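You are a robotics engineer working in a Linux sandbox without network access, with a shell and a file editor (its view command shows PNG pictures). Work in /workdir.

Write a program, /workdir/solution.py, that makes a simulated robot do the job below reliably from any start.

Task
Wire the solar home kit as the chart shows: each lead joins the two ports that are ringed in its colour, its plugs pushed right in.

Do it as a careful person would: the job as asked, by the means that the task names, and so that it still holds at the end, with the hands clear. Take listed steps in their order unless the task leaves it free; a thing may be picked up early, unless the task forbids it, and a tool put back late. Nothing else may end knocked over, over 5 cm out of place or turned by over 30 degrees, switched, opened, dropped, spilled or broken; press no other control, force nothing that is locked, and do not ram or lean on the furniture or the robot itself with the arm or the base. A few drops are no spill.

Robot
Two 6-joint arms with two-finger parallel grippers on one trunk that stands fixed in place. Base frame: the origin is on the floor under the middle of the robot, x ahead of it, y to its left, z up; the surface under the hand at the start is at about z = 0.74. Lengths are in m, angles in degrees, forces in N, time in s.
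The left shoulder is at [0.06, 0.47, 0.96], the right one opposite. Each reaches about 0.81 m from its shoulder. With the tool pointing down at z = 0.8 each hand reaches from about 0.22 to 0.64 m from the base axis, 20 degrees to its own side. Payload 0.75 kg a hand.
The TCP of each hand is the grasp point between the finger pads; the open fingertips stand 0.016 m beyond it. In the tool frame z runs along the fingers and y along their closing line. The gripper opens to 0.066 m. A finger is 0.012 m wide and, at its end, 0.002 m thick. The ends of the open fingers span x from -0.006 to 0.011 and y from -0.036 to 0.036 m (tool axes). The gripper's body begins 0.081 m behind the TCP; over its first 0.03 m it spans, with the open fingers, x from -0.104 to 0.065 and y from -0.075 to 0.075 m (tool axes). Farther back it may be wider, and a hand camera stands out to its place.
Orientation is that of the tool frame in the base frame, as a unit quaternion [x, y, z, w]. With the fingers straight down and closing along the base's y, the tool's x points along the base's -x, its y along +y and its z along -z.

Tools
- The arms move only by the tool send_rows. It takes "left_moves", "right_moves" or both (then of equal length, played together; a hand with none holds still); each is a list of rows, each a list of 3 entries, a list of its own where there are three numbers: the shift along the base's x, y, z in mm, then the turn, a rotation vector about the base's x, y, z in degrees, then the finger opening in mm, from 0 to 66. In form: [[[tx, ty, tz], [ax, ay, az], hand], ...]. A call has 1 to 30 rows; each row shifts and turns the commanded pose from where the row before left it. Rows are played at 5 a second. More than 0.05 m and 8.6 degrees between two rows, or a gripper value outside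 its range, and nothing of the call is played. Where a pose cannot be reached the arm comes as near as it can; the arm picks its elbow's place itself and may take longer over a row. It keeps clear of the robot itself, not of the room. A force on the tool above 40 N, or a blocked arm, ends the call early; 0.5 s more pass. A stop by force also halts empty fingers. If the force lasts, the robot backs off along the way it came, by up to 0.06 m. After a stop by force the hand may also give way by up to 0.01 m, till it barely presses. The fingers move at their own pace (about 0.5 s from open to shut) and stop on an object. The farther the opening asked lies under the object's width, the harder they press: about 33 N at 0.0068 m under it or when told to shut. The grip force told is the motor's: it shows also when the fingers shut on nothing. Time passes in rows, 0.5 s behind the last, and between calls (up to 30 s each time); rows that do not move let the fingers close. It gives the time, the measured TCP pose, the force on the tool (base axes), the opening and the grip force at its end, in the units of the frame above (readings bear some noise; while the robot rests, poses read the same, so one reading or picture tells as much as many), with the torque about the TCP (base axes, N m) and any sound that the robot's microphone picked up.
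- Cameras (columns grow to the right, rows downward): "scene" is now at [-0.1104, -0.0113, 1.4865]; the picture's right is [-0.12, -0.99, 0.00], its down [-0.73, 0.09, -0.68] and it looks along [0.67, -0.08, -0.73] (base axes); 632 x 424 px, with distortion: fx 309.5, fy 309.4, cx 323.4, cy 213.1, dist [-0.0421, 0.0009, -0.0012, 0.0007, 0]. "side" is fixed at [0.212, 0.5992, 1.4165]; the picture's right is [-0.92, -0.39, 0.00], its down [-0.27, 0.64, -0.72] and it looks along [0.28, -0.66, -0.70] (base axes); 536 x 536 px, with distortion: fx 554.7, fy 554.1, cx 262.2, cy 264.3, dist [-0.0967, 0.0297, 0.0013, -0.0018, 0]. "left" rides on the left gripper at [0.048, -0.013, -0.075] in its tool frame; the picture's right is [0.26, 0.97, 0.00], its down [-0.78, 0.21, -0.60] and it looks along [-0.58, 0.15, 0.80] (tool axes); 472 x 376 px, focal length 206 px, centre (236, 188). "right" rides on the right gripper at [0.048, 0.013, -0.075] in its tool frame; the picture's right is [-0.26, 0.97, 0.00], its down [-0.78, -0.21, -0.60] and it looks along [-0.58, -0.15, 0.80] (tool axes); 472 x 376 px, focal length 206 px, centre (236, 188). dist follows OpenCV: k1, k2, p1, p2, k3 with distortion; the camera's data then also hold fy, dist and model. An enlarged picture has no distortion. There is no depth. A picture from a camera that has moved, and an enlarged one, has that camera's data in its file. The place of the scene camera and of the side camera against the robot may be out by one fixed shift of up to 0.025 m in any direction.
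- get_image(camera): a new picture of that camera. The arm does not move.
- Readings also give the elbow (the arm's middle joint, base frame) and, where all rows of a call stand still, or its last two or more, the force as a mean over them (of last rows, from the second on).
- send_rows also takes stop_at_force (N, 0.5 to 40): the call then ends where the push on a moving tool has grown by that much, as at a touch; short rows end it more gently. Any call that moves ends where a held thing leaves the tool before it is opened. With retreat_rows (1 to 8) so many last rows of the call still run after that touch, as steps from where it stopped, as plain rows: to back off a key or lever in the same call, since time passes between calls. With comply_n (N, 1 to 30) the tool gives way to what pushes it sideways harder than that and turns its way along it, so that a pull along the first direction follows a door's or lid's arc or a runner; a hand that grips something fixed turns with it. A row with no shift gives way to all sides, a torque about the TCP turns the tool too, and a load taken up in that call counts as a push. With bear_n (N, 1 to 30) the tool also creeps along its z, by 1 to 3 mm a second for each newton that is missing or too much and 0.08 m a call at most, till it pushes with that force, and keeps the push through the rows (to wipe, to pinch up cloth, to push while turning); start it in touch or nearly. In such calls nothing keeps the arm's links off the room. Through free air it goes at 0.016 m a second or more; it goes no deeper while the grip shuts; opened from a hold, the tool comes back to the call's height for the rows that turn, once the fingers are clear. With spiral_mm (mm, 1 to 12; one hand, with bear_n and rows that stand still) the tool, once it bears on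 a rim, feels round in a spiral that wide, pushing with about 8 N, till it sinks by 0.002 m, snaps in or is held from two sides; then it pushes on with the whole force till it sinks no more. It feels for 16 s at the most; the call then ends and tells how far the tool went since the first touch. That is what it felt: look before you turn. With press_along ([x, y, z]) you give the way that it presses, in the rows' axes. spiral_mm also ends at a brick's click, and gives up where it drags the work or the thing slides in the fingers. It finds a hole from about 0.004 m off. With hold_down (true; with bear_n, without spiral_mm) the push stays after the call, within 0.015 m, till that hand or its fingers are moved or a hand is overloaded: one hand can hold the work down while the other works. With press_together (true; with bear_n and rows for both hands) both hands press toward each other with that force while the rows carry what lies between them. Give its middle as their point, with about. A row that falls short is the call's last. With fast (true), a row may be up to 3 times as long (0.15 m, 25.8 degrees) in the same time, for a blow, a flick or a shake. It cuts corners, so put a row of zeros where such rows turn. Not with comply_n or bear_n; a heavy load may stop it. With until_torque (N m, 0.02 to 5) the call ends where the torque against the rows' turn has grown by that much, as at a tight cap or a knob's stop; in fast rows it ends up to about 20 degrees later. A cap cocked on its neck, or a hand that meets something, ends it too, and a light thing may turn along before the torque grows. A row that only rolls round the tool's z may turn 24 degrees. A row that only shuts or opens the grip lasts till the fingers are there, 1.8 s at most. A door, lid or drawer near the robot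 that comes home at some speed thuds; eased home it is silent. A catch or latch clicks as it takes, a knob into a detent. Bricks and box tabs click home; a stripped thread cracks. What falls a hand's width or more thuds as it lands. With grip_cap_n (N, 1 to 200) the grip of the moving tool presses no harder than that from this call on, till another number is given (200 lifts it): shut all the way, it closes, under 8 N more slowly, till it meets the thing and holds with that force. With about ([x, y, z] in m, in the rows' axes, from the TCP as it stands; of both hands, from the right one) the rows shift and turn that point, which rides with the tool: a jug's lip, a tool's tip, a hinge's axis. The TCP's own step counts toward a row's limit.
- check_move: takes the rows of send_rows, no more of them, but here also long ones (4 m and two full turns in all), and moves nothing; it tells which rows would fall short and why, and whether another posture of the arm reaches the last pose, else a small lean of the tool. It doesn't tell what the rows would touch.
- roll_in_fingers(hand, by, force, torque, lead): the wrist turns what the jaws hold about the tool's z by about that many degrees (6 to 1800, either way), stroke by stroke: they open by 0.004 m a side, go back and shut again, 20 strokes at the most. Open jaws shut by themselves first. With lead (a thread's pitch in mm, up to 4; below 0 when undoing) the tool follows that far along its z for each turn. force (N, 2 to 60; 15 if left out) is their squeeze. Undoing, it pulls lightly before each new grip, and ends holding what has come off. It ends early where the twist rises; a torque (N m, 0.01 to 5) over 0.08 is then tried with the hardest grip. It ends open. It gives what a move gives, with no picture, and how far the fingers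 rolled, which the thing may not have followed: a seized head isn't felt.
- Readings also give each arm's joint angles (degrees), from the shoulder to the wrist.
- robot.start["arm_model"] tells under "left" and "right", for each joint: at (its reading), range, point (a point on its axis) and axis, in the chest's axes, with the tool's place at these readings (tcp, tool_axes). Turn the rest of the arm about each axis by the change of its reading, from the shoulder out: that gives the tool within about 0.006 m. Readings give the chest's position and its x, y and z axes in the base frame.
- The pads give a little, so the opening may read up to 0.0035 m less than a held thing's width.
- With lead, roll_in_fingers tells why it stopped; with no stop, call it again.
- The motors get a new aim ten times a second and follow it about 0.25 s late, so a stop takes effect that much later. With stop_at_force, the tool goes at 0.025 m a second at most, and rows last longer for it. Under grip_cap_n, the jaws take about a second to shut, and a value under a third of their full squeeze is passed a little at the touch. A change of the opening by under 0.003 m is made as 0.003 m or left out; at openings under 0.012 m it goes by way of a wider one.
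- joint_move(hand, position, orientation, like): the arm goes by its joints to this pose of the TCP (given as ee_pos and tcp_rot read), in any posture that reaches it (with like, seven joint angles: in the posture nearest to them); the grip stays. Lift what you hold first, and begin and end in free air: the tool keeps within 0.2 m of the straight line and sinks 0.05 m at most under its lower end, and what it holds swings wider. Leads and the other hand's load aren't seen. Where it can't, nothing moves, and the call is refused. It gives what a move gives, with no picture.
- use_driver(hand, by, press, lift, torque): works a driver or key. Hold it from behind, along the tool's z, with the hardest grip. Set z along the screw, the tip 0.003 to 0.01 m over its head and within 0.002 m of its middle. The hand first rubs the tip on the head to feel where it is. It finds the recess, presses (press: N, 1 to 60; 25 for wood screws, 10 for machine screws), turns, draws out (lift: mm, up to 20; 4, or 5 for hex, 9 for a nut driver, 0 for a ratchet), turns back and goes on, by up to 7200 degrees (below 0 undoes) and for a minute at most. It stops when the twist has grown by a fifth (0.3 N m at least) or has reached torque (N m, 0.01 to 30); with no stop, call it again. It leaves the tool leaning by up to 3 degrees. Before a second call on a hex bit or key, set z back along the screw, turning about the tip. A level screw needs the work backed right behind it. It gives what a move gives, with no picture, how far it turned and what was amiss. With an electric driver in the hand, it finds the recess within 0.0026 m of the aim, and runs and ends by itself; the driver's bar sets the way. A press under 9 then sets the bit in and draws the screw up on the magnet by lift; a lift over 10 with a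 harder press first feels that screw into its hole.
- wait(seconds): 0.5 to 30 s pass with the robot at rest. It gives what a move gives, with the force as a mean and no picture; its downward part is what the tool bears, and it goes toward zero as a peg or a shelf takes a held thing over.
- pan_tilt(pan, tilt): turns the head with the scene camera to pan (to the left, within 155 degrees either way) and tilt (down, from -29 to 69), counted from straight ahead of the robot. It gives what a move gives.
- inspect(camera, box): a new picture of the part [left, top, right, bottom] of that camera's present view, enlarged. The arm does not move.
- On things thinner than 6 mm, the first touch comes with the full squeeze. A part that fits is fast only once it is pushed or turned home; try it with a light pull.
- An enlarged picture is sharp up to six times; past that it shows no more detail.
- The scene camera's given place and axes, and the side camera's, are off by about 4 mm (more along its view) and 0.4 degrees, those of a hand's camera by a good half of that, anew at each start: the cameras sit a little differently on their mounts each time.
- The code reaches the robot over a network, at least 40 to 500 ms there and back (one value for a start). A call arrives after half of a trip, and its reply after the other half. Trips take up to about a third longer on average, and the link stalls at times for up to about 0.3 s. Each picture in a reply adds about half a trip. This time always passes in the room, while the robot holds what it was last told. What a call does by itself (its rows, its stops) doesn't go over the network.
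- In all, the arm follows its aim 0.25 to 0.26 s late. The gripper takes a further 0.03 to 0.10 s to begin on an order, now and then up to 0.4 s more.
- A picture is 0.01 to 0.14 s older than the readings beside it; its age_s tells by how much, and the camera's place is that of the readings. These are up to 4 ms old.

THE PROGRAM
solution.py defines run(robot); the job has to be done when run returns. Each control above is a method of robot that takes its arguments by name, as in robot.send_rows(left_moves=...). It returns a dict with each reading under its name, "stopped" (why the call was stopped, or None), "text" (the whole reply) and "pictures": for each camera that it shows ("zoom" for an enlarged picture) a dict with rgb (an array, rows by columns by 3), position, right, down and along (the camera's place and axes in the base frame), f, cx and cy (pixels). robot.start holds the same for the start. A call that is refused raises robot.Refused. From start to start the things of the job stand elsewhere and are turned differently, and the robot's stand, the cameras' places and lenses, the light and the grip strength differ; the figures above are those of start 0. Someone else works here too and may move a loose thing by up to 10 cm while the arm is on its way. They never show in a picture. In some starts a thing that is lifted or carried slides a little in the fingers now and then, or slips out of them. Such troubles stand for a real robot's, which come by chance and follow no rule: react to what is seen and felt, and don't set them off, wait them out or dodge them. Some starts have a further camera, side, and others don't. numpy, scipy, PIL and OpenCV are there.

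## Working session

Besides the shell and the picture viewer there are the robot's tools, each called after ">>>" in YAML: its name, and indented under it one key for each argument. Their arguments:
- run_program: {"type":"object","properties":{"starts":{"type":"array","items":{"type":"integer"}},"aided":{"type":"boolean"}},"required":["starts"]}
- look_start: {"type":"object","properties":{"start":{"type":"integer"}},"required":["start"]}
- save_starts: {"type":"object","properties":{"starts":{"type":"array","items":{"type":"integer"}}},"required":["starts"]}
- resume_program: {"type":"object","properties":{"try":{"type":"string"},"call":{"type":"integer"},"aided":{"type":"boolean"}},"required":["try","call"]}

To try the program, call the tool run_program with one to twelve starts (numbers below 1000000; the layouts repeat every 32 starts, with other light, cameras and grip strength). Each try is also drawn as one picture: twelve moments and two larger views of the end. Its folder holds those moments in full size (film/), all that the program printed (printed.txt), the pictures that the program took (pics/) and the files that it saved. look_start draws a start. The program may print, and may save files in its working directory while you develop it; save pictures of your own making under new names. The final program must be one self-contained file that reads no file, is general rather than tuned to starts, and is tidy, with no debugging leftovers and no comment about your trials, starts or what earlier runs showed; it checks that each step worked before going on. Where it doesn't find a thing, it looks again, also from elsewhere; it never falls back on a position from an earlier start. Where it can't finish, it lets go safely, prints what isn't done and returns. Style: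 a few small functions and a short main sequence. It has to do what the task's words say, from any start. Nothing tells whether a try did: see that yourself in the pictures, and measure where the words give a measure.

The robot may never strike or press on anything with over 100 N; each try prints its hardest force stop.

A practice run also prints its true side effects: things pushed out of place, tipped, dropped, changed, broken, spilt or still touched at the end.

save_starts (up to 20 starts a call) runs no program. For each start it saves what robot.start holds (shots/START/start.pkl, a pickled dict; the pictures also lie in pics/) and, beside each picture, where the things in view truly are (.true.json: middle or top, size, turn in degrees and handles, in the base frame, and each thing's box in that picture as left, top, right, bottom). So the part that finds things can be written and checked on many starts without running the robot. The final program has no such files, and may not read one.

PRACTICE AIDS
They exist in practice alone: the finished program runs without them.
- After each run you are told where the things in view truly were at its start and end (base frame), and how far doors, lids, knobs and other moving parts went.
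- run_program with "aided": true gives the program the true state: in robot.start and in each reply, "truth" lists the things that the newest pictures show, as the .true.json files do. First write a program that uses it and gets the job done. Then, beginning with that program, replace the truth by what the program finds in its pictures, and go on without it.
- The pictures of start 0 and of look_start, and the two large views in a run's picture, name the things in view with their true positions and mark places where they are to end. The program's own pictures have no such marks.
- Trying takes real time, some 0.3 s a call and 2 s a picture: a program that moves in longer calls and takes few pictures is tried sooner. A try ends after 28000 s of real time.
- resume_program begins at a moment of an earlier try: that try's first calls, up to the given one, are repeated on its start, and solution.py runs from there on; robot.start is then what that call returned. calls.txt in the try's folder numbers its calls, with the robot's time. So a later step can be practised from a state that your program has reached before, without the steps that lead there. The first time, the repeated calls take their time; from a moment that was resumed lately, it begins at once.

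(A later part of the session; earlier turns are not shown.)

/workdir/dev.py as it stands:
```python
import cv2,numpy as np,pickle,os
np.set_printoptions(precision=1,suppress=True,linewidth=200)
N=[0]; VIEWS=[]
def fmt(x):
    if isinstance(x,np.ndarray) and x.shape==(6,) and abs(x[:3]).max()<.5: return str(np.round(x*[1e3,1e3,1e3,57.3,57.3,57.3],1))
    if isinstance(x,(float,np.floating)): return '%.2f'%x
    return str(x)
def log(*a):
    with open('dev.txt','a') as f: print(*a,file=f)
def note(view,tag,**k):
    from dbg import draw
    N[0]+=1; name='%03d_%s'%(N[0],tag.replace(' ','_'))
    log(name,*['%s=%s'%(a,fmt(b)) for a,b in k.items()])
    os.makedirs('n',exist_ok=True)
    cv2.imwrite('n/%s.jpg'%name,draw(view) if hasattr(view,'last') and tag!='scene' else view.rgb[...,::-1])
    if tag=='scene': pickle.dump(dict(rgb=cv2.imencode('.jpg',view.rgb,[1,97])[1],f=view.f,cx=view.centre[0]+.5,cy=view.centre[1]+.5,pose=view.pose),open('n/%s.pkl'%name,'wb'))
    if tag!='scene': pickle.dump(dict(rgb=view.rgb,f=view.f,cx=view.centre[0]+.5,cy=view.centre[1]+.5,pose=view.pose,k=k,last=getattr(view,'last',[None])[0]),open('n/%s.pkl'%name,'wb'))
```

```bash
cd /workdir && wc -l core.py arm.py job.py dev.py && cat build.sh
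```

```text
  332 core.py
  227 arm.py
  492 job.py
   17 dev.py
 1068 total
#!/bin/bash
cd /workdir
( cat core.py; echo; echo "import sys; sys.path.insert(0,'/workdir')"; echo "from dev import *"; for f in "$@"; do grep -v '^from \(core\|arm\|job\) import' $f; echo; done ) > solution.py
python3 -m py_compile solution.py
```

```bash
cd /workdir && cat core.py
```

```text
from collections import namedtuple
from itertools import product

import cv2
import numpy as np
from numpy.linalg import inv, norm
from scipy.ndimage import map_coordinates
from scipy.optimize import least_squares
from scipy.spatial.transform import Rotation

MM = 0.001
COLOURS = ("yellow", "red", "blue", "green", "white")
TABLE = 0.74
PORT_Z = TABLE + 30.7 * MM
LYING_Z = TABLE + 6 * MM
PITCH = 33 * MM
RING = (10 * MM, 13.1 * MM)
BODY, PIN, HEIGHT, CORNER = 28 * MM, 10 * MM, 12 * MM, 3 * MM
RELIEF = (4.2 * MM, 2.7 * MM)
ROUND = np.linspace(0, 2 * np.pi, 40, endpoint=False) + 0.05
CELLS = np.moveaxis(np.mgrid[150:700, -600:600, 0:1], 0, -1)[:, :, 0] * MM
WIDTH = {colour: (16 if colour == "white" else 13) * MM for colour in COLOURS}


# ---------------------------------------------------------------- geometry

def frame(pos=(0, 0, 0), yaw=0, pitch=0, roll=0):
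    pose = np.eye(4)
    pose[:3, :3] = Rotation.from_euler("ZYX", [yaw, pitch, roll], degrees=True).as_matrix()
    pose[:3, 3] = pos
    return pose


NOSE = frame((BODY / 2 + PIN, 0, 0))


def screw(motion):
    pose = np.eye(4)
    pose[:3, :3] = cv2.Rodrigues(np.array(motion[3:], float))[0]
    pose[:3, 3] = motion[:3]
    return pose


def unscrew(pose):
    return np.r_[pose[:3, 3], Rotation.from_matrix(pose[:3, :3]).as_rotvec()]


def gap(pose, goal):
    """Shift and turn (base axes) that lead from pose to goal."""
    return np.r_[goal[:3, 3] - pose[:3, 3], Rotation.from_matrix(goal[:3, :3] @ pose[:3, :3].T).as_rotvec()]


def apply(pose, points):
    return points @ pose[:3, :3].T + pose[:3, 3]


def unit(vectors):
    return vectors / norm(vectors, axis=-1, keepdims=True)


def heading(pose):
    return np.degrees(np.arctan2(pose[1, 0], pose[0, 0]))


def level(pose):
    return frame(pose[:3, 3], heading(pose))


def distance(pose, other):
    return norm(pose[:3, 3] - other[:3, 3])


def raised(pose, height):
    return frame((0, 0, height)) @ pose


# ---------------------------------------------------------------- outlines
# An outline is a list of (colour, points, normals) in the thing's own frame, as seen from an eye.

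def edge(eye, start, end, outward, count):
    points = np.linspace(start, end, count)
    normals = unit(np.cross(np.subtract(end, start), points - eye))
    return points, normals * np.sign(normals @ outward)[:, None]


def joined(colour, edges):
    return colour, np.concatenate([e[0] for e in edges]), np.concatenate([e[1] for e in edges])


def plug_outline(colour, on_side=False):
    """The rounded body, less what its strain relief hides, and the strain relief."""
    core = np.array([BODY, HEIGHT, WIDTH[colour]] if on_side else [BODY, WIDTH[colour], HEIGHT]) / 2 - CORNER

    def outline(eye):
        edges = []
        for i, j, k in ((0, 1, 2), (1, 2, 0), (2, 0, 1)):
            for a, b in ((1, 1), (1, -1), (-1, 1), (-1, -1)):
                if (eye[j] * a > core[j]) != (eye[k] * b > core[k]):
                    side = np.eye(3)[j] * a + np.eye(3)[k] * b
                    half = np.eye(3)[i] * core[i]
                    points, normals = edge(eye, side * core - half, side * core + half, side, 24 if i == 0 else 12)
                    edges.append((points + CORNER * normals, normals))
        first = unit(np.cross([1, 0, 0], eye))
        normals = np.c_[np.cos(ROUND), np.sin(ROUND)] @ [first, np.cross(unit(eye), first)]
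        rays = unit(np.sign(normals) * core - eye)
        normals = unit(normals - rays * (rays * normals).sum(1, keepdims=True))
        edges.append((np.sign(normals) * core + CORNER * normals, normals))
        _, points, normals = joined(colour, edges)
        hidden = (normals[:, 0] < -0.4) & (abs(points @ first) < RELIEF[0] + 0.5 * MM)
        edges = [(points[~hidden], normals[~hidden])]
        for side in (first, -first):
            start, end = [[-BODY / 2 - back * MM, 0, 0] + side * np.interp(back, (0, 10), RELIEF) for back in (5, 9)]
            edges.append(edge(eye, start, end, side, 6))
        return [joined(colour, edges)]
    return outline


def ring_outline(places):
    """Rings in the plane x = 0; places maps each colour to its y."""
    radial = np.c_[0 * ROUND, np.cos(ROUND), np.sin(ROUND)]

    def outline(eye):
        parts = []
        for colour, y in places.items():
            edges = []
            for radius, sign in zip(RING, (-1, 1)):
                points = radial * radius + [0, y, 0]
                normals = unit(np.cross(np.cross([1, 0, 0], radial), points - eye))
                edges.append((points, normals * sign * np.sign((normals * radial).sum(1))[:, None]))
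            parts.append(joined("flat " + colour, edges))
        return parts
    return outline


def finger_outline(opening):
    def outline(eye):
        edges = []
        for s in (-1, 1):
            rear, front = np.array([[4.85 * MM, s * opening / 2, 0], [-4.85 * MM, s * opening / 2, 0]])
            outer = rear + [0, s * 1.8 * MM, 0]
            edges += [edge(eye, rear, front, [0, -s, 0], 20),
                      edge(eye, outer, outer + np.array([1.9, s * 4.7, -10]) * MM, [1, 0, 0], 20),
                      edge(eye, front, front + np.array([-2, 0, -10]) * MM, [0, -s, 0], 20)]
        return [joined("black", edges)]
    return outline


BOX_PLACES = {colour: (2 - k) * PITCH for k, colour in enumerate(COLOURS)}


# ---------------------------------------------------------------- pictures

def camera_pose(picture):
    pose = frame(picture["position"])
    pose[:3, :3] = Rotation.from_matrix(np.c_[picture["right"], picture["down"], picture["along"]]).as_matrix()
    return pose


def likeness(rgb, paint):
    """A map that steps up by about one from the background to that paint. Shade counts only for "flat" paints."""
    colour, flat = paint.split()[-1], paint.startswith("flat")
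    r, g, b = cv2.GaussianBlur(rgb.astype(np.float32), (0, 0), 0.8).transpose(2, 0, 1)
    top = np.maximum(np.maximum(r, g), b)
    if colour == "white":
        least = np.minimum(np.minimum(r, g), b)
        return least / 120 if flat else 0.9 * np.log(least + 20)
    if colour == "black":
        return -np.log(top + 20)
    excess = {"red": lambda: (r - g - 2 * np.maximum(0, g - b)) / 0.55,
              "blue": lambda: (b - (np.maximum(r, g) + r) / 2) / 0.45,
              "green": lambda: (g - np.maximum(r, b)) / 0.4,
              "yellow": lambda: (np.minimum(r, g) - b - 3 * np.maximum(0, 0.78 * r - g)) / 0.55}[colour]()
    return np.maximum(excess / (120 if flat else top + 40), 0)


class View:
    """An undistorted picture with the pose of its camera."""

    def __init__(self, picture, pose):
        self.rgb, self.f, self.pose = picture["rgb"], picture["f"], pose
        self.centre = np.array([picture["cx"], picture["cy"]]) - 0.5
        self.maps = {}

    def project(self, points):
        seen = apply(inv(self.pose), points)
        return seen[..., :2] / seen[..., 2:] * self.f + self.centre

    def sample(self, colour, points):
        if colour not in self.maps:
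            self.maps[colour] = likeness(self.rgb, colour)
        pixels = self.project(points)
        return map_coordinates(self.maps[colour], [pixels[..., 1], pixels[..., 0]], order=1, cval=np.nan)

    def eye(self, pose):
        return apply(inv(pose), self.pose[:3, 3])

    def contrast(self, colour, points, offsets):
        return np.nan_to_num(self.sample(colour, points - offsets) - self.sample(colour, points + offsets))

    def search(self, outline, poses, shifts, blur=1.5 * MM):
        """Of all poses with all shifts (base axes), the one whose outline shows best, and its score."""
        best = (-np.inf, None)
        for pose in poses:
            steps = [self.contrast(colour, apply(pose, points[::2]) + shifts[:, None],
                                   normals[::2] @ pose[:3, :3].T * blur)
                     for colour, points, normals in outline(self.eye(pose))]
            scores = np.clip(np.concatenate(steps, 1) / 0.4, -1, 1).mean(1)
            if scores.max() > best[0]:
                best = (scores.max(), frame(shifts[scores.argmax()]) @ pose)
        return best[1], best[0]

    def across(self, pose, reach, step):
        """A grid of shifts at right angles to the line of sight."""
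        ray = unit(pose[:3, 3] - self.pose[:3, 3])
        first = unit(np.cross(ray, self.pose[:3, 0]))
        return grid(reach, step)[:, :2] @ np.array([first, np.cross(ray, first)])

    def edges(self, part, pose, reach, pixel):
        """How far the picture's edges lie from the outline's points along their normals; NaN where none is."""
        colour, points, normals = part
        steps = np.arange(-reach - pixel, reach + 1.01 * pixel, pixel / 2)
        normals = (normals @ pose[:3, :3].T)[:, None]
        drop = self.contrast(colour, apply(pose, points)[:, None] + normals * steps[:, None],
                             normals * max(1.2 * pixel, 0.25 * MM))
        before, middle, after = drop[:, :-2], drop[:, 1:-1], drop[:, 2:]
        peaks = (middle >= before) & (middle > after) & (middle > 0.1)
        merit = peaks * np.sqrt(abs(middle)) * (1 - 0.5 * (steps[1:-1] / steps[-1]) ** 2)
        at = np.arange(len(points)), merit.argmax(1)
        fine = pixel / 4 * (after - before)[at] / np.maximum((2 * middle - before - after)[at], 1e-6)
        return np.where(peaks[at], steps[1:-1][at[1]] + fine, np.nan)

    def fit(self, outline, pose, sigma, reaches=(2, 1.5, 1, 0.7, 0.5), prior=None):
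        """Draws the outline onto the picture's edges. Gives the pose and the share of the outline that is seen.

        sigma tells how far the pose may lie from the prior: three shifts in mm, three turns in degrees, own axes.
        """
        prior, swell = pose if prior is None else prior, 0
        pixel = norm(self.eye(pose)) / self.f
        firmness = np.diag(np.r_[np.multiply(sigma[:3], MM), np.radians(sigma[3:]), pixel / 4] ** -2)
        for reach in np.multiply(reaches, MM):
            parts = [(colour, points + swell * normals, normals) for colour, points, normals in outline(self.eye(pose))]
            offsets = np.concatenate([self.edges(part, pose, reach, pixel) for part in parts])
            found = np.isfinite(offsets)
            slopes = np.concatenate([np.c_[n, np.cross(p, n), np.ones(len(p))] for _, p, n in parts])[found]
            pull, motion = firmness @ np.r_[unscrew(inv(pose) @ prior), -swell], np.zeros(7)
            for width in np.array([1, 0.7, 0.5, 0.35, 0.25]) * reach + pixel / 4:
                misses = offsets[found] - slopes @ motion
                weighted = slopes.T / ((1 + (misses / width) ** 2) * (0.3 * MM + pixel / 2)) ** 2
                motion = np.linalg.solve(weighted @ slopes + firmness, weighted @ offsets[found] + pull)
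            self.last = (pose, parts, offsets, found, abs(misses) < 0.25 * MM + pixel / 2, swell)
            pose, swell = pose @ screw(motion[:6]), swell + motion[6]
        return pose, np.sum(abs(misses) < 0.25 * MM + pixel / 2) / len(offsets)


def grid(reach, step):
    ticks = np.arange(-round(reach / step), round(reach / step) + 1) * step
    return np.array([(x, y, 0) for x in ticks for y in ticks])


def stitch(tiles):
    """One picture from enlarged pictures of the same camera."""
    f = tiles[0]["f"]
    corners = np.array([(np.array([[0, 0], t["rgb"].shape[1::-1]]) - [t["cx"], t["cy"]]) * f / t["f"] for t in tiles])
    low, high = corners[:, 0].min(0), corners[:, 1].max(0)
    size = tuple((high - low).astype(int))
    rgb = np.zeros((size[1], size[0], 3), np.uint8)
    for tile, corner in zip(tiles, corners):
        scale = f / tile["f"]
        warp = np.c_[np.eye(2) * scale, corner[0] - low + (scale - 1) / 2]
        cv2.warpAffine(tile["rgb"], warp, size, rgb, borderMode=cv2.BORDER_TRANSPARENT)
    return dict(tiles[0], rgb=rgb, cx=-low[0], cy=-low[1])


def plan_view(view, colour, z):
    """The colour's map on a level plane, one cell to a millimetre, and the cells' places."""
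    places = CELLS + [0, 0, z]
    values = view.sample(colour, places).astype(np.float32)
    return np.nan_to_num(values - np.nanmedian(values)), places


def read_plan(values, points):
    return map_coordinates(values, np.moveaxis((points - CELLS[0, 0])[..., :2] / MM, -1, 0), order=0)


def find_cord(view, colour):
    """The cells of the plan where that colour shows."""
    values = plan_view(view, colour, LYING_Z)[0]
    levels = np.clip(100 + 100 * values, 0, 255).astype(np.uint8)
    return cv2.subtract(levels, cv2.medianBlur(levels, 51)) > 33


def summits(values, places, floor, count):
    tops = (values == cv2.dilate(values, np.ones((21, 21)))) & (values > floor)
    return places[tops][np.argsort(-values[tops])[:count]]


def disc(size):
    return cv2.getStructuringElement(cv2.MORPH_ELLIPSE, (size, size))


def find_rings(view, colour):
    values, places = plan_view(view, "flat " + colour, PORT_Z)
    hollows = cv2.GaussianBlur(cv2.morphologyEx(values, cv2.MORPH_BLACKHAT, disc(23)), (0, 0), 4)
    outline, rings = ring_outline({colour: 0}), []
    for place in summits(hollows, places, 0.15, 25):
        pose, score = view.search(outline, [frame(place, yaw) for yaw in range(-60, 61, 15)], grid(4 * MM, MM))
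        if score > 0.35:
            pose, seen = view.fit(outline, pose, (5, 5, 0.01, 0.01, 0.01, 15))
            if seen > 0.65 and all(distance(pose, other) > 0.02 for _, other in rings):
                rings.append((seen + score, pose))
    return [pose for _, pose in sorted(rings, key=lambda ring: -ring[0])[:2]]


def find_plugs(view, colour, allowed):
    """The plugs of that colour that lie on the table, best seen first."""
    values, places = plan_view(view, colour, LYING_Z)
    blobs = cv2.morphologyEx(cv2.morphologyEx(values, cv2.MORPH_TOPHAT, disc(31)), cv2.MORPH_OPEN, disc(7))
    outline, plugs = plug_outline(colour), []
    for place in summits(cv2.GaussianBlur(blobs, (0, 0), 5) * allowed(places), places, 0.12, 12):
        pose, score = view.search(outline, [frame(place, yaw) for yaw in range(0, 360, 10)], grid(6 * MM, 1.5 * MM))
        if score > 0.4:
            pose, seen = view.fit(outline, pose, (5, 5, 0.01, 3, 3, 10))
            if seen > 0.4 and all(distance(pose, other) > 0.012 for _, other in plugs):
                plugs.append((seen + score, pose))
    return [pose for _, pose in sorted(plugs, key=lambda plug: -plug[0])]


def find_inserted(view, colour, port):
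    """The pose of the plug that sticks in that port, or None."""
    homes = [port @ frame((-BODY / 2, 0, 0), roll=roll) for roll in range(-30, 31, 15)]
    pose, score = view.search(plug_outline(colour), homes, np.arange(-10, 2)[:, None] * MM * port[:3, 0])
    return view.fit(plug_outline(colour), pose, (5, 1, 0.01, 10, 1, 2))[0] if score > 0.55 else None
```

```bash
cd /workdir && cat arm.py && cat dev.py
```

```text
from core import *


# ---------------------------------------------------------------- arms

JOINTS = [0, 1, 3, 4, 5, 6]
LOWEST = np.array([-168, -98, 22, -168, 14, -168])
HIGHEST = np.array([168, 66, 170, 168, 118, 168])
PLAY = np.array([0.11, 0.85, 0.3, 0.12, 0.12, 0.1])
STIFFNESS = np.array([70, 260, 350, 58, 122, 16])
BENT = np.array([50, 30, 70, 0, 80, 0])
TIP = frame((1 * MM, 0, 16 * MM))
CUBE = np.array(list(product(range(-12, 13), repeat=3)))


class Trouble(Exception):
    """A step has not worked."""


def pointing(tilt):
    """The fingers' orientation when they point down and, by tilt, along x."""
    return frame(pitch=180 - tilt)


class Hand:
    """One arm. Its poses are those of the point between the fingertips, in the scene camera's world."""

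    def __init__(self, robot, side):
        model, chest = robot.start["arm_model"][side], np.array(robot.start["chest position"])
        self.robot, self.side, self.reply = robot, side, robot.start
        self.outward = 1 if side == "left" else -1
        self.zero = np.array(model["at"])[JOINTS]
        self.pivots, self.axes = np.array(model["point"])[JOINTS] + chest, unit(np.array(model["axis"])[JOINTS])
        self.home = frame(model["tcp"] + chest)
        self.home[:3, :3] = Rotation.from_matrix(np.transpose(model["tool_axes"])).as_matrix()
        self.errors, self.lag, self.drift = np.zeros(9), np.zeros(6), np.zeros(6)
        self.aim, self.opening = self.joints, 66
        self.lens = robot.start["pictures"][side]
        self.mount = inv(self.tip(self.joints)) @ camera_pose(self.lens)

    def read(self, name):
        return self.reply[f"{self.side}_{name}"]

    @property
    def joints(self):
        return np.array(self.read("joint angles"))[JOINTS]

    @property
    def pose(self):
        return self.tip(self.joints)

    def chain(self, joints):
        """The tool's pose by the arm's model, with the pivots and axes of the joints."""
        pose, pivots, axes = np.eye(4), [], []
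        for pivot, axis, angle in zip(self.pivots, self.axes, np.radians(joints - self.zero)):
            pivots.append(apply(pose, pivot))
            axes.append(pose[:3, :3] @ axis)
            turn = screw(np.r_[0, 0, 0, axis * angle])
            turn[:3, 3] = pivot - apply(turn, pivot)
            pose = pose @ turn
        return pose @ self.home, np.array(pivots), np.array(axes)

    def tip(self, joints):
        pose = self.chain(joints + self.errors[:6])[0] @ TIP
        pose[:3, 3] += self.errors[6:] * MM
        return pose

    def solve(self, goal, joints=BENT):
        """The joint angles that reach the goal within their limits, or None."""
        tool = frame(-self.errors[6:] * MM) @ goal @ inv(TIP)
        joints = joints + self.errors[:6]
        for _ in range(40):
            pose, pivots, axes = self.chain(joints)
            miss = gap(pose, tool)
            if abs(miss).max() < 1e-5:
                joints = joints - self.errors[:6]
                if joints[4] < 0:
                    joints = joints * [1, 1, 1, 1, -1, 1] + [0, 0, 0, 180, -2 * self.errors[4], 180]
                joints = (joints + 180) % 360 - 180
                return joints if ((LOWEST < joints) & (joints < HIGHEST)).all() else None
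            slopes = np.c_[np.cross(axes, pose[:3, 3] - pivots), axes]
            step = np.degrees(np.linalg.solve(slopes @ slopes.T + 1e-6 * np.eye(6), slopes @ miss))
            joints = joints + step * min(1, 30 / abs(step).max())
        return None

    def reaches(self, goal):
        return self.solve(goal) is not None

    def route(self, goal, stride):
        """Joint angles along a straight line to the goal, the turn being shared out evenly over the joints."""
        start, end = self.joints, self.solve(goal)
        if end is None:
            raise Trouble(f"the {self.side} hand does not reach its goal")
        line = self.pose[:3, 3], goal[:3, 3]
        count = int(max(norm(line[1] - line[0]) / stride, norm(end - start) / 8)) + 1
        for share in np.arange(1, count + 1) / count:
            even = start + share * (end - start)
            pose = self.tip(even)
            pose[:3, 3] = line[0] + share * (line[1] - line[0])
            straight = self.solve(pose, even)
            yield straight if straight is not None and abs(straight - even).max() < 40 else even

    def send(self, aims, **options):
        rows = []
        for aim in aims:
            step = gap(self.chain(self.aim)[0], self.chain(aim)[0])
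            parts = int(max(norm(step[:3]) / 0.045, np.degrees(norm(step[3:])) / 8)) + 1
            rows += [[list(step[:3] / MM / parts), list(np.degrees(step[3:]) / parts), self.opening]] * parts
            self.aim = aim
        for first in range(0, len(rows), 30):
            self.reply = self.robot.send_rows(**{f"{self.side}_moves": rows[first:first + 30]}, **options)
            if self.reply["stopped"]:
                log("STOP", self.reply["stopped"])
                self.aim = self.joints
                return False
        return True

    def move(self, goal, stride=0.03):
        """Goes to the goal, leading each joint by its lag and by its friction in the way that it turns."""
        aims, before = [], self.joints
        for joints in self.route(goal, stride):
            self.drift = np.where(abs(joints - before) > 0.04, np.sign(joints - before), self.drift)
            aims.append(joints + self.lag + self.drift * PLAY)
            before = joints
        if not self.send(aims + aims[-1:]):
            raise Trouble(self.reply["stopped"])
        self.lag = self.aim - self.joints - self.drift * PLAY

    def slopes(self, point):
        """The shift and turn at that point for one degree of each joint."""
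        _, pivots, axes = self.chain(self.joints + self.errors[:6])
        return np.radians(np.c_[np.cross(axes, point - self.errors[6:] * MM - pivots), axes])

    def nudge(self, point, shift):
        """Shifts that point a little, allowing for friction. The aim keeps its turn: small turns come out coarse."""
        before, slopes, best = self.joints, self.slopes(point), shift
        for size in (1.5 * MM, 0.15 * MM):
            orders = best + size * CUBE
            pulls = self.aim + orders @ inv(slopes)[:3] - self.lag - before
            turns = pulls - np.clip(pulls, -PLAY, PLAY)
            k = np.argmin(norm(turns @ slopes[:, :3] - shift, axis=1) + 0.04 * norm(orders - shift, axis=1))
            best = orders[k]
        if not self.send([self.aim + best @ inv(slopes)[:3]] * 2):
            raise Trouble(self.reply["stopped"])
        self.drift = np.sign(np.where(abs(self.joints - before) > 0.15, self.joints - before, turns[k]))
        self.lag = np.where(self.drift, self.aim - self.joints - self.drift * PLAY, self.lag)
        log("    nudge want", shift * 1e3, "cmd", best * 1e3, "miss", ((self.joints - before) @ slopes[:, :3] - shift) * 1e3, "dq", np.round(turns[k], 1), self.joints - before)

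    def bend(self, point, force):
        """How far the soft joints must be led for the hand to push with that force at that point."""
        return np.degrees(np.degrees(self.slopes(point)[:, :3]) @ force / STIFFNESS)

    def relax(self):
        """Stops pressing on whatever the hand touches."""
        self.drift = np.zeros(6)
        self.send([self.joints + self.lag] * 2)

    def grip(self, opening):
        self.opening = opening
        self.send([self.aim] * 3)

    def look(self, point, radius):
        """An enlarged view of all that lies within radius of the point."""
        camera = self.pose @ self.mount
        return View(enlarge(self.robot, self.side, self.lens, apply(inv(camera), point), radius), camera)


def park(hand):
    hand.move(frame((0.22, 0.52 * hand.outward, 1.0)) @ pointing(0), 0.04)


def enlarge(robot, camera, lens, point, radius):
    """An enlarged picture round a point that is given in the camera's own axes."""
    size = np.array(lens["rgb"].shape[1::-1])
    half = size / 2 * np.clip(2 * radius * lens["f"] / point[2] / size[1], 1 / 6, 1)
    middle = np.clip(point[:2] / point[2] * lens["f"] + [lens["cx"], lens["cy"]], half, size - half)
    box = [round(edge) for edge in np.r_[middle - half, middle + half]]
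    return robot.inspect(camera=camera, box=box)["pictures"]["zoom"]


def find_fingers(hand):
    """Measures where the camera sits against the fingertips."""
    tip, outline = hand.pose, finger_outline(hand.read("opening"))
    view = hand.look(tip[:3, 3], 0.032)
    found = view.search(outline, [tip], view.across(tip, 9 * MM, 0.7 * MM), MM)[0]
    found, seen = view.fit(outline, found, (3, 3, 3, 0.3, 0.3, 0.3), prior=tip)
    note(view, "fingers", seen=seen, at=unscrew(inv(tip) @ found))
    return seen, inv(found) @ view.pose


def sight_box(hand, box):
    """The pose of the hand's camera, as the power box's rings tell it, or None."""
    view, outline = hand.look(box[:3, 3], 0.11), ring_outline(BOX_PLACES)
    found = view.search(ring_outline({"blue": 0}), [box], view.across(box, 0.06, 2 * MM))[0]
    ray = unit(found[:3, 3] - view.pose[:3, 3])
    rolled = [found @ screw(np.r_[0, 0, 0, ray @ found[:3, :3] * roll]) for roll in np.radians(np.arange(-9, 10, 1.5))]
    found = view.search(outline, rolled, np.arange(-0.04, 0.04, 4 * MM)[:, None] * ray)[0]
    found, seen = view.fit(outline, found, (30, 30, 30, 10, 10, 10), (3, 3, 2, 2, 1.5, 1, 0.7))
    note(view, "box", seen=seen, at=gap(box, found))
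    return box @ inv(found) @ view.pose if seen > 0.55 else None


def calibrate(hand, box):
    """Finds the camera's mount and the errors of the joints' readings from views of the power box."""
    sightings, mounts = [], []

    def misses(errors):
        hand.errors = errors
        gaps = np.array([gap(hand.tip(joints), camera @ inv(hand.mount)) for joints, camera in sightings])
        return np.r_[np.ravel(gaps * np.repeat([1 / MM, 170], 3)), errors * np.repeat([0.5, 0.1, 0.5], [6, 2, 1])]

    hand.opening = 44
    for yaw, tilt, lean in ((15, 35, 10), (40, 40, 0), (-30, 45, 10), (10, 20, 20), (-10, 55, 15), (0, 30, -15),
                            (50, 20, 15), (25, 50, 25), (60, 45, -10)):
        goal = box @ frame((-0.02, 0, 0), -yaw * hand.outward, 0, lean * hand.outward) @ pointing(tilt) @ frame((0, 0, -0.12))
        if len(sightings) < 5 and hand.reaches(goal):
            hand.move(goal)
            mounts += [find_fingers(hand)]
            hand.mount = max(mounts, key=lambda mount: mount[0])[1]
            camera = sight_box(hand, box)
            if camera is not None:
                sightings.append((hand.joints, camera))
                hand.errors = least_squares(misses, hand.errors, loss="soft_l1", f_scale=2).x
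    log("errors", hand.errors, abs(misses(hand.errors)[:-9]).max())
    park(hand)
    if len(sightings) < 3:
        raise Trouble(f"the {hand.side} hand's camera does not see the power box")
import cv2,numpy as np,pickle,os
np.set_printoptions(precision=1,suppress=True,linewidth=200)
N=[0]; VIEWS=[]
def fmt(x):
    if isinstance(x,np.ndarray) and x.shape==(6,) and abs(x[:3]).max()<.5: return str(np.round(x*[1e3,1e3,1e3,57.3,57.3,57.3],1))
    if isinstance(x,(float,np.floating)): return '%.2f'%x
    return str(x)
def log(*a):
    with open('dev.txt','a') as f: print(*a,file=f)
def note(view,tag,**k):
    from dbg import draw
    N[0]+=1; name='%03d_%s'%(N[0],tag.replace(' ','_'))
    log(name,*['%s=%s'%(a,fmt(b)) for a,b in k.items()])
    os.makedirs('n',exist_ok=True)
    cv2.imwrite('n/%s.jpg'%name,draw(view) if hasattr(view,'last') and tag!='scene' else view.rgb[...,::-1])
    if tag=='scene': pickle.dump(dict(rgb=cv2.imencode('.jpg',view.rgb,[1,97])[1],f=view.f,cx=view.centre[0]+.5,cy=view.centre[1]+.5,pose=view.pose),open('n/%s.pkl'%name,'wb'))
    if tag!='scene': pickle.dump(dict(rgb=view.rgb,f=view.f,cx=view.centre[0]+.5,cy=view.centre[1]+.5,pose=view.pose,k=k,last=getattr(view,'last',[None])[0]),open('n/%s.pkl'%name,'wb'))
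```

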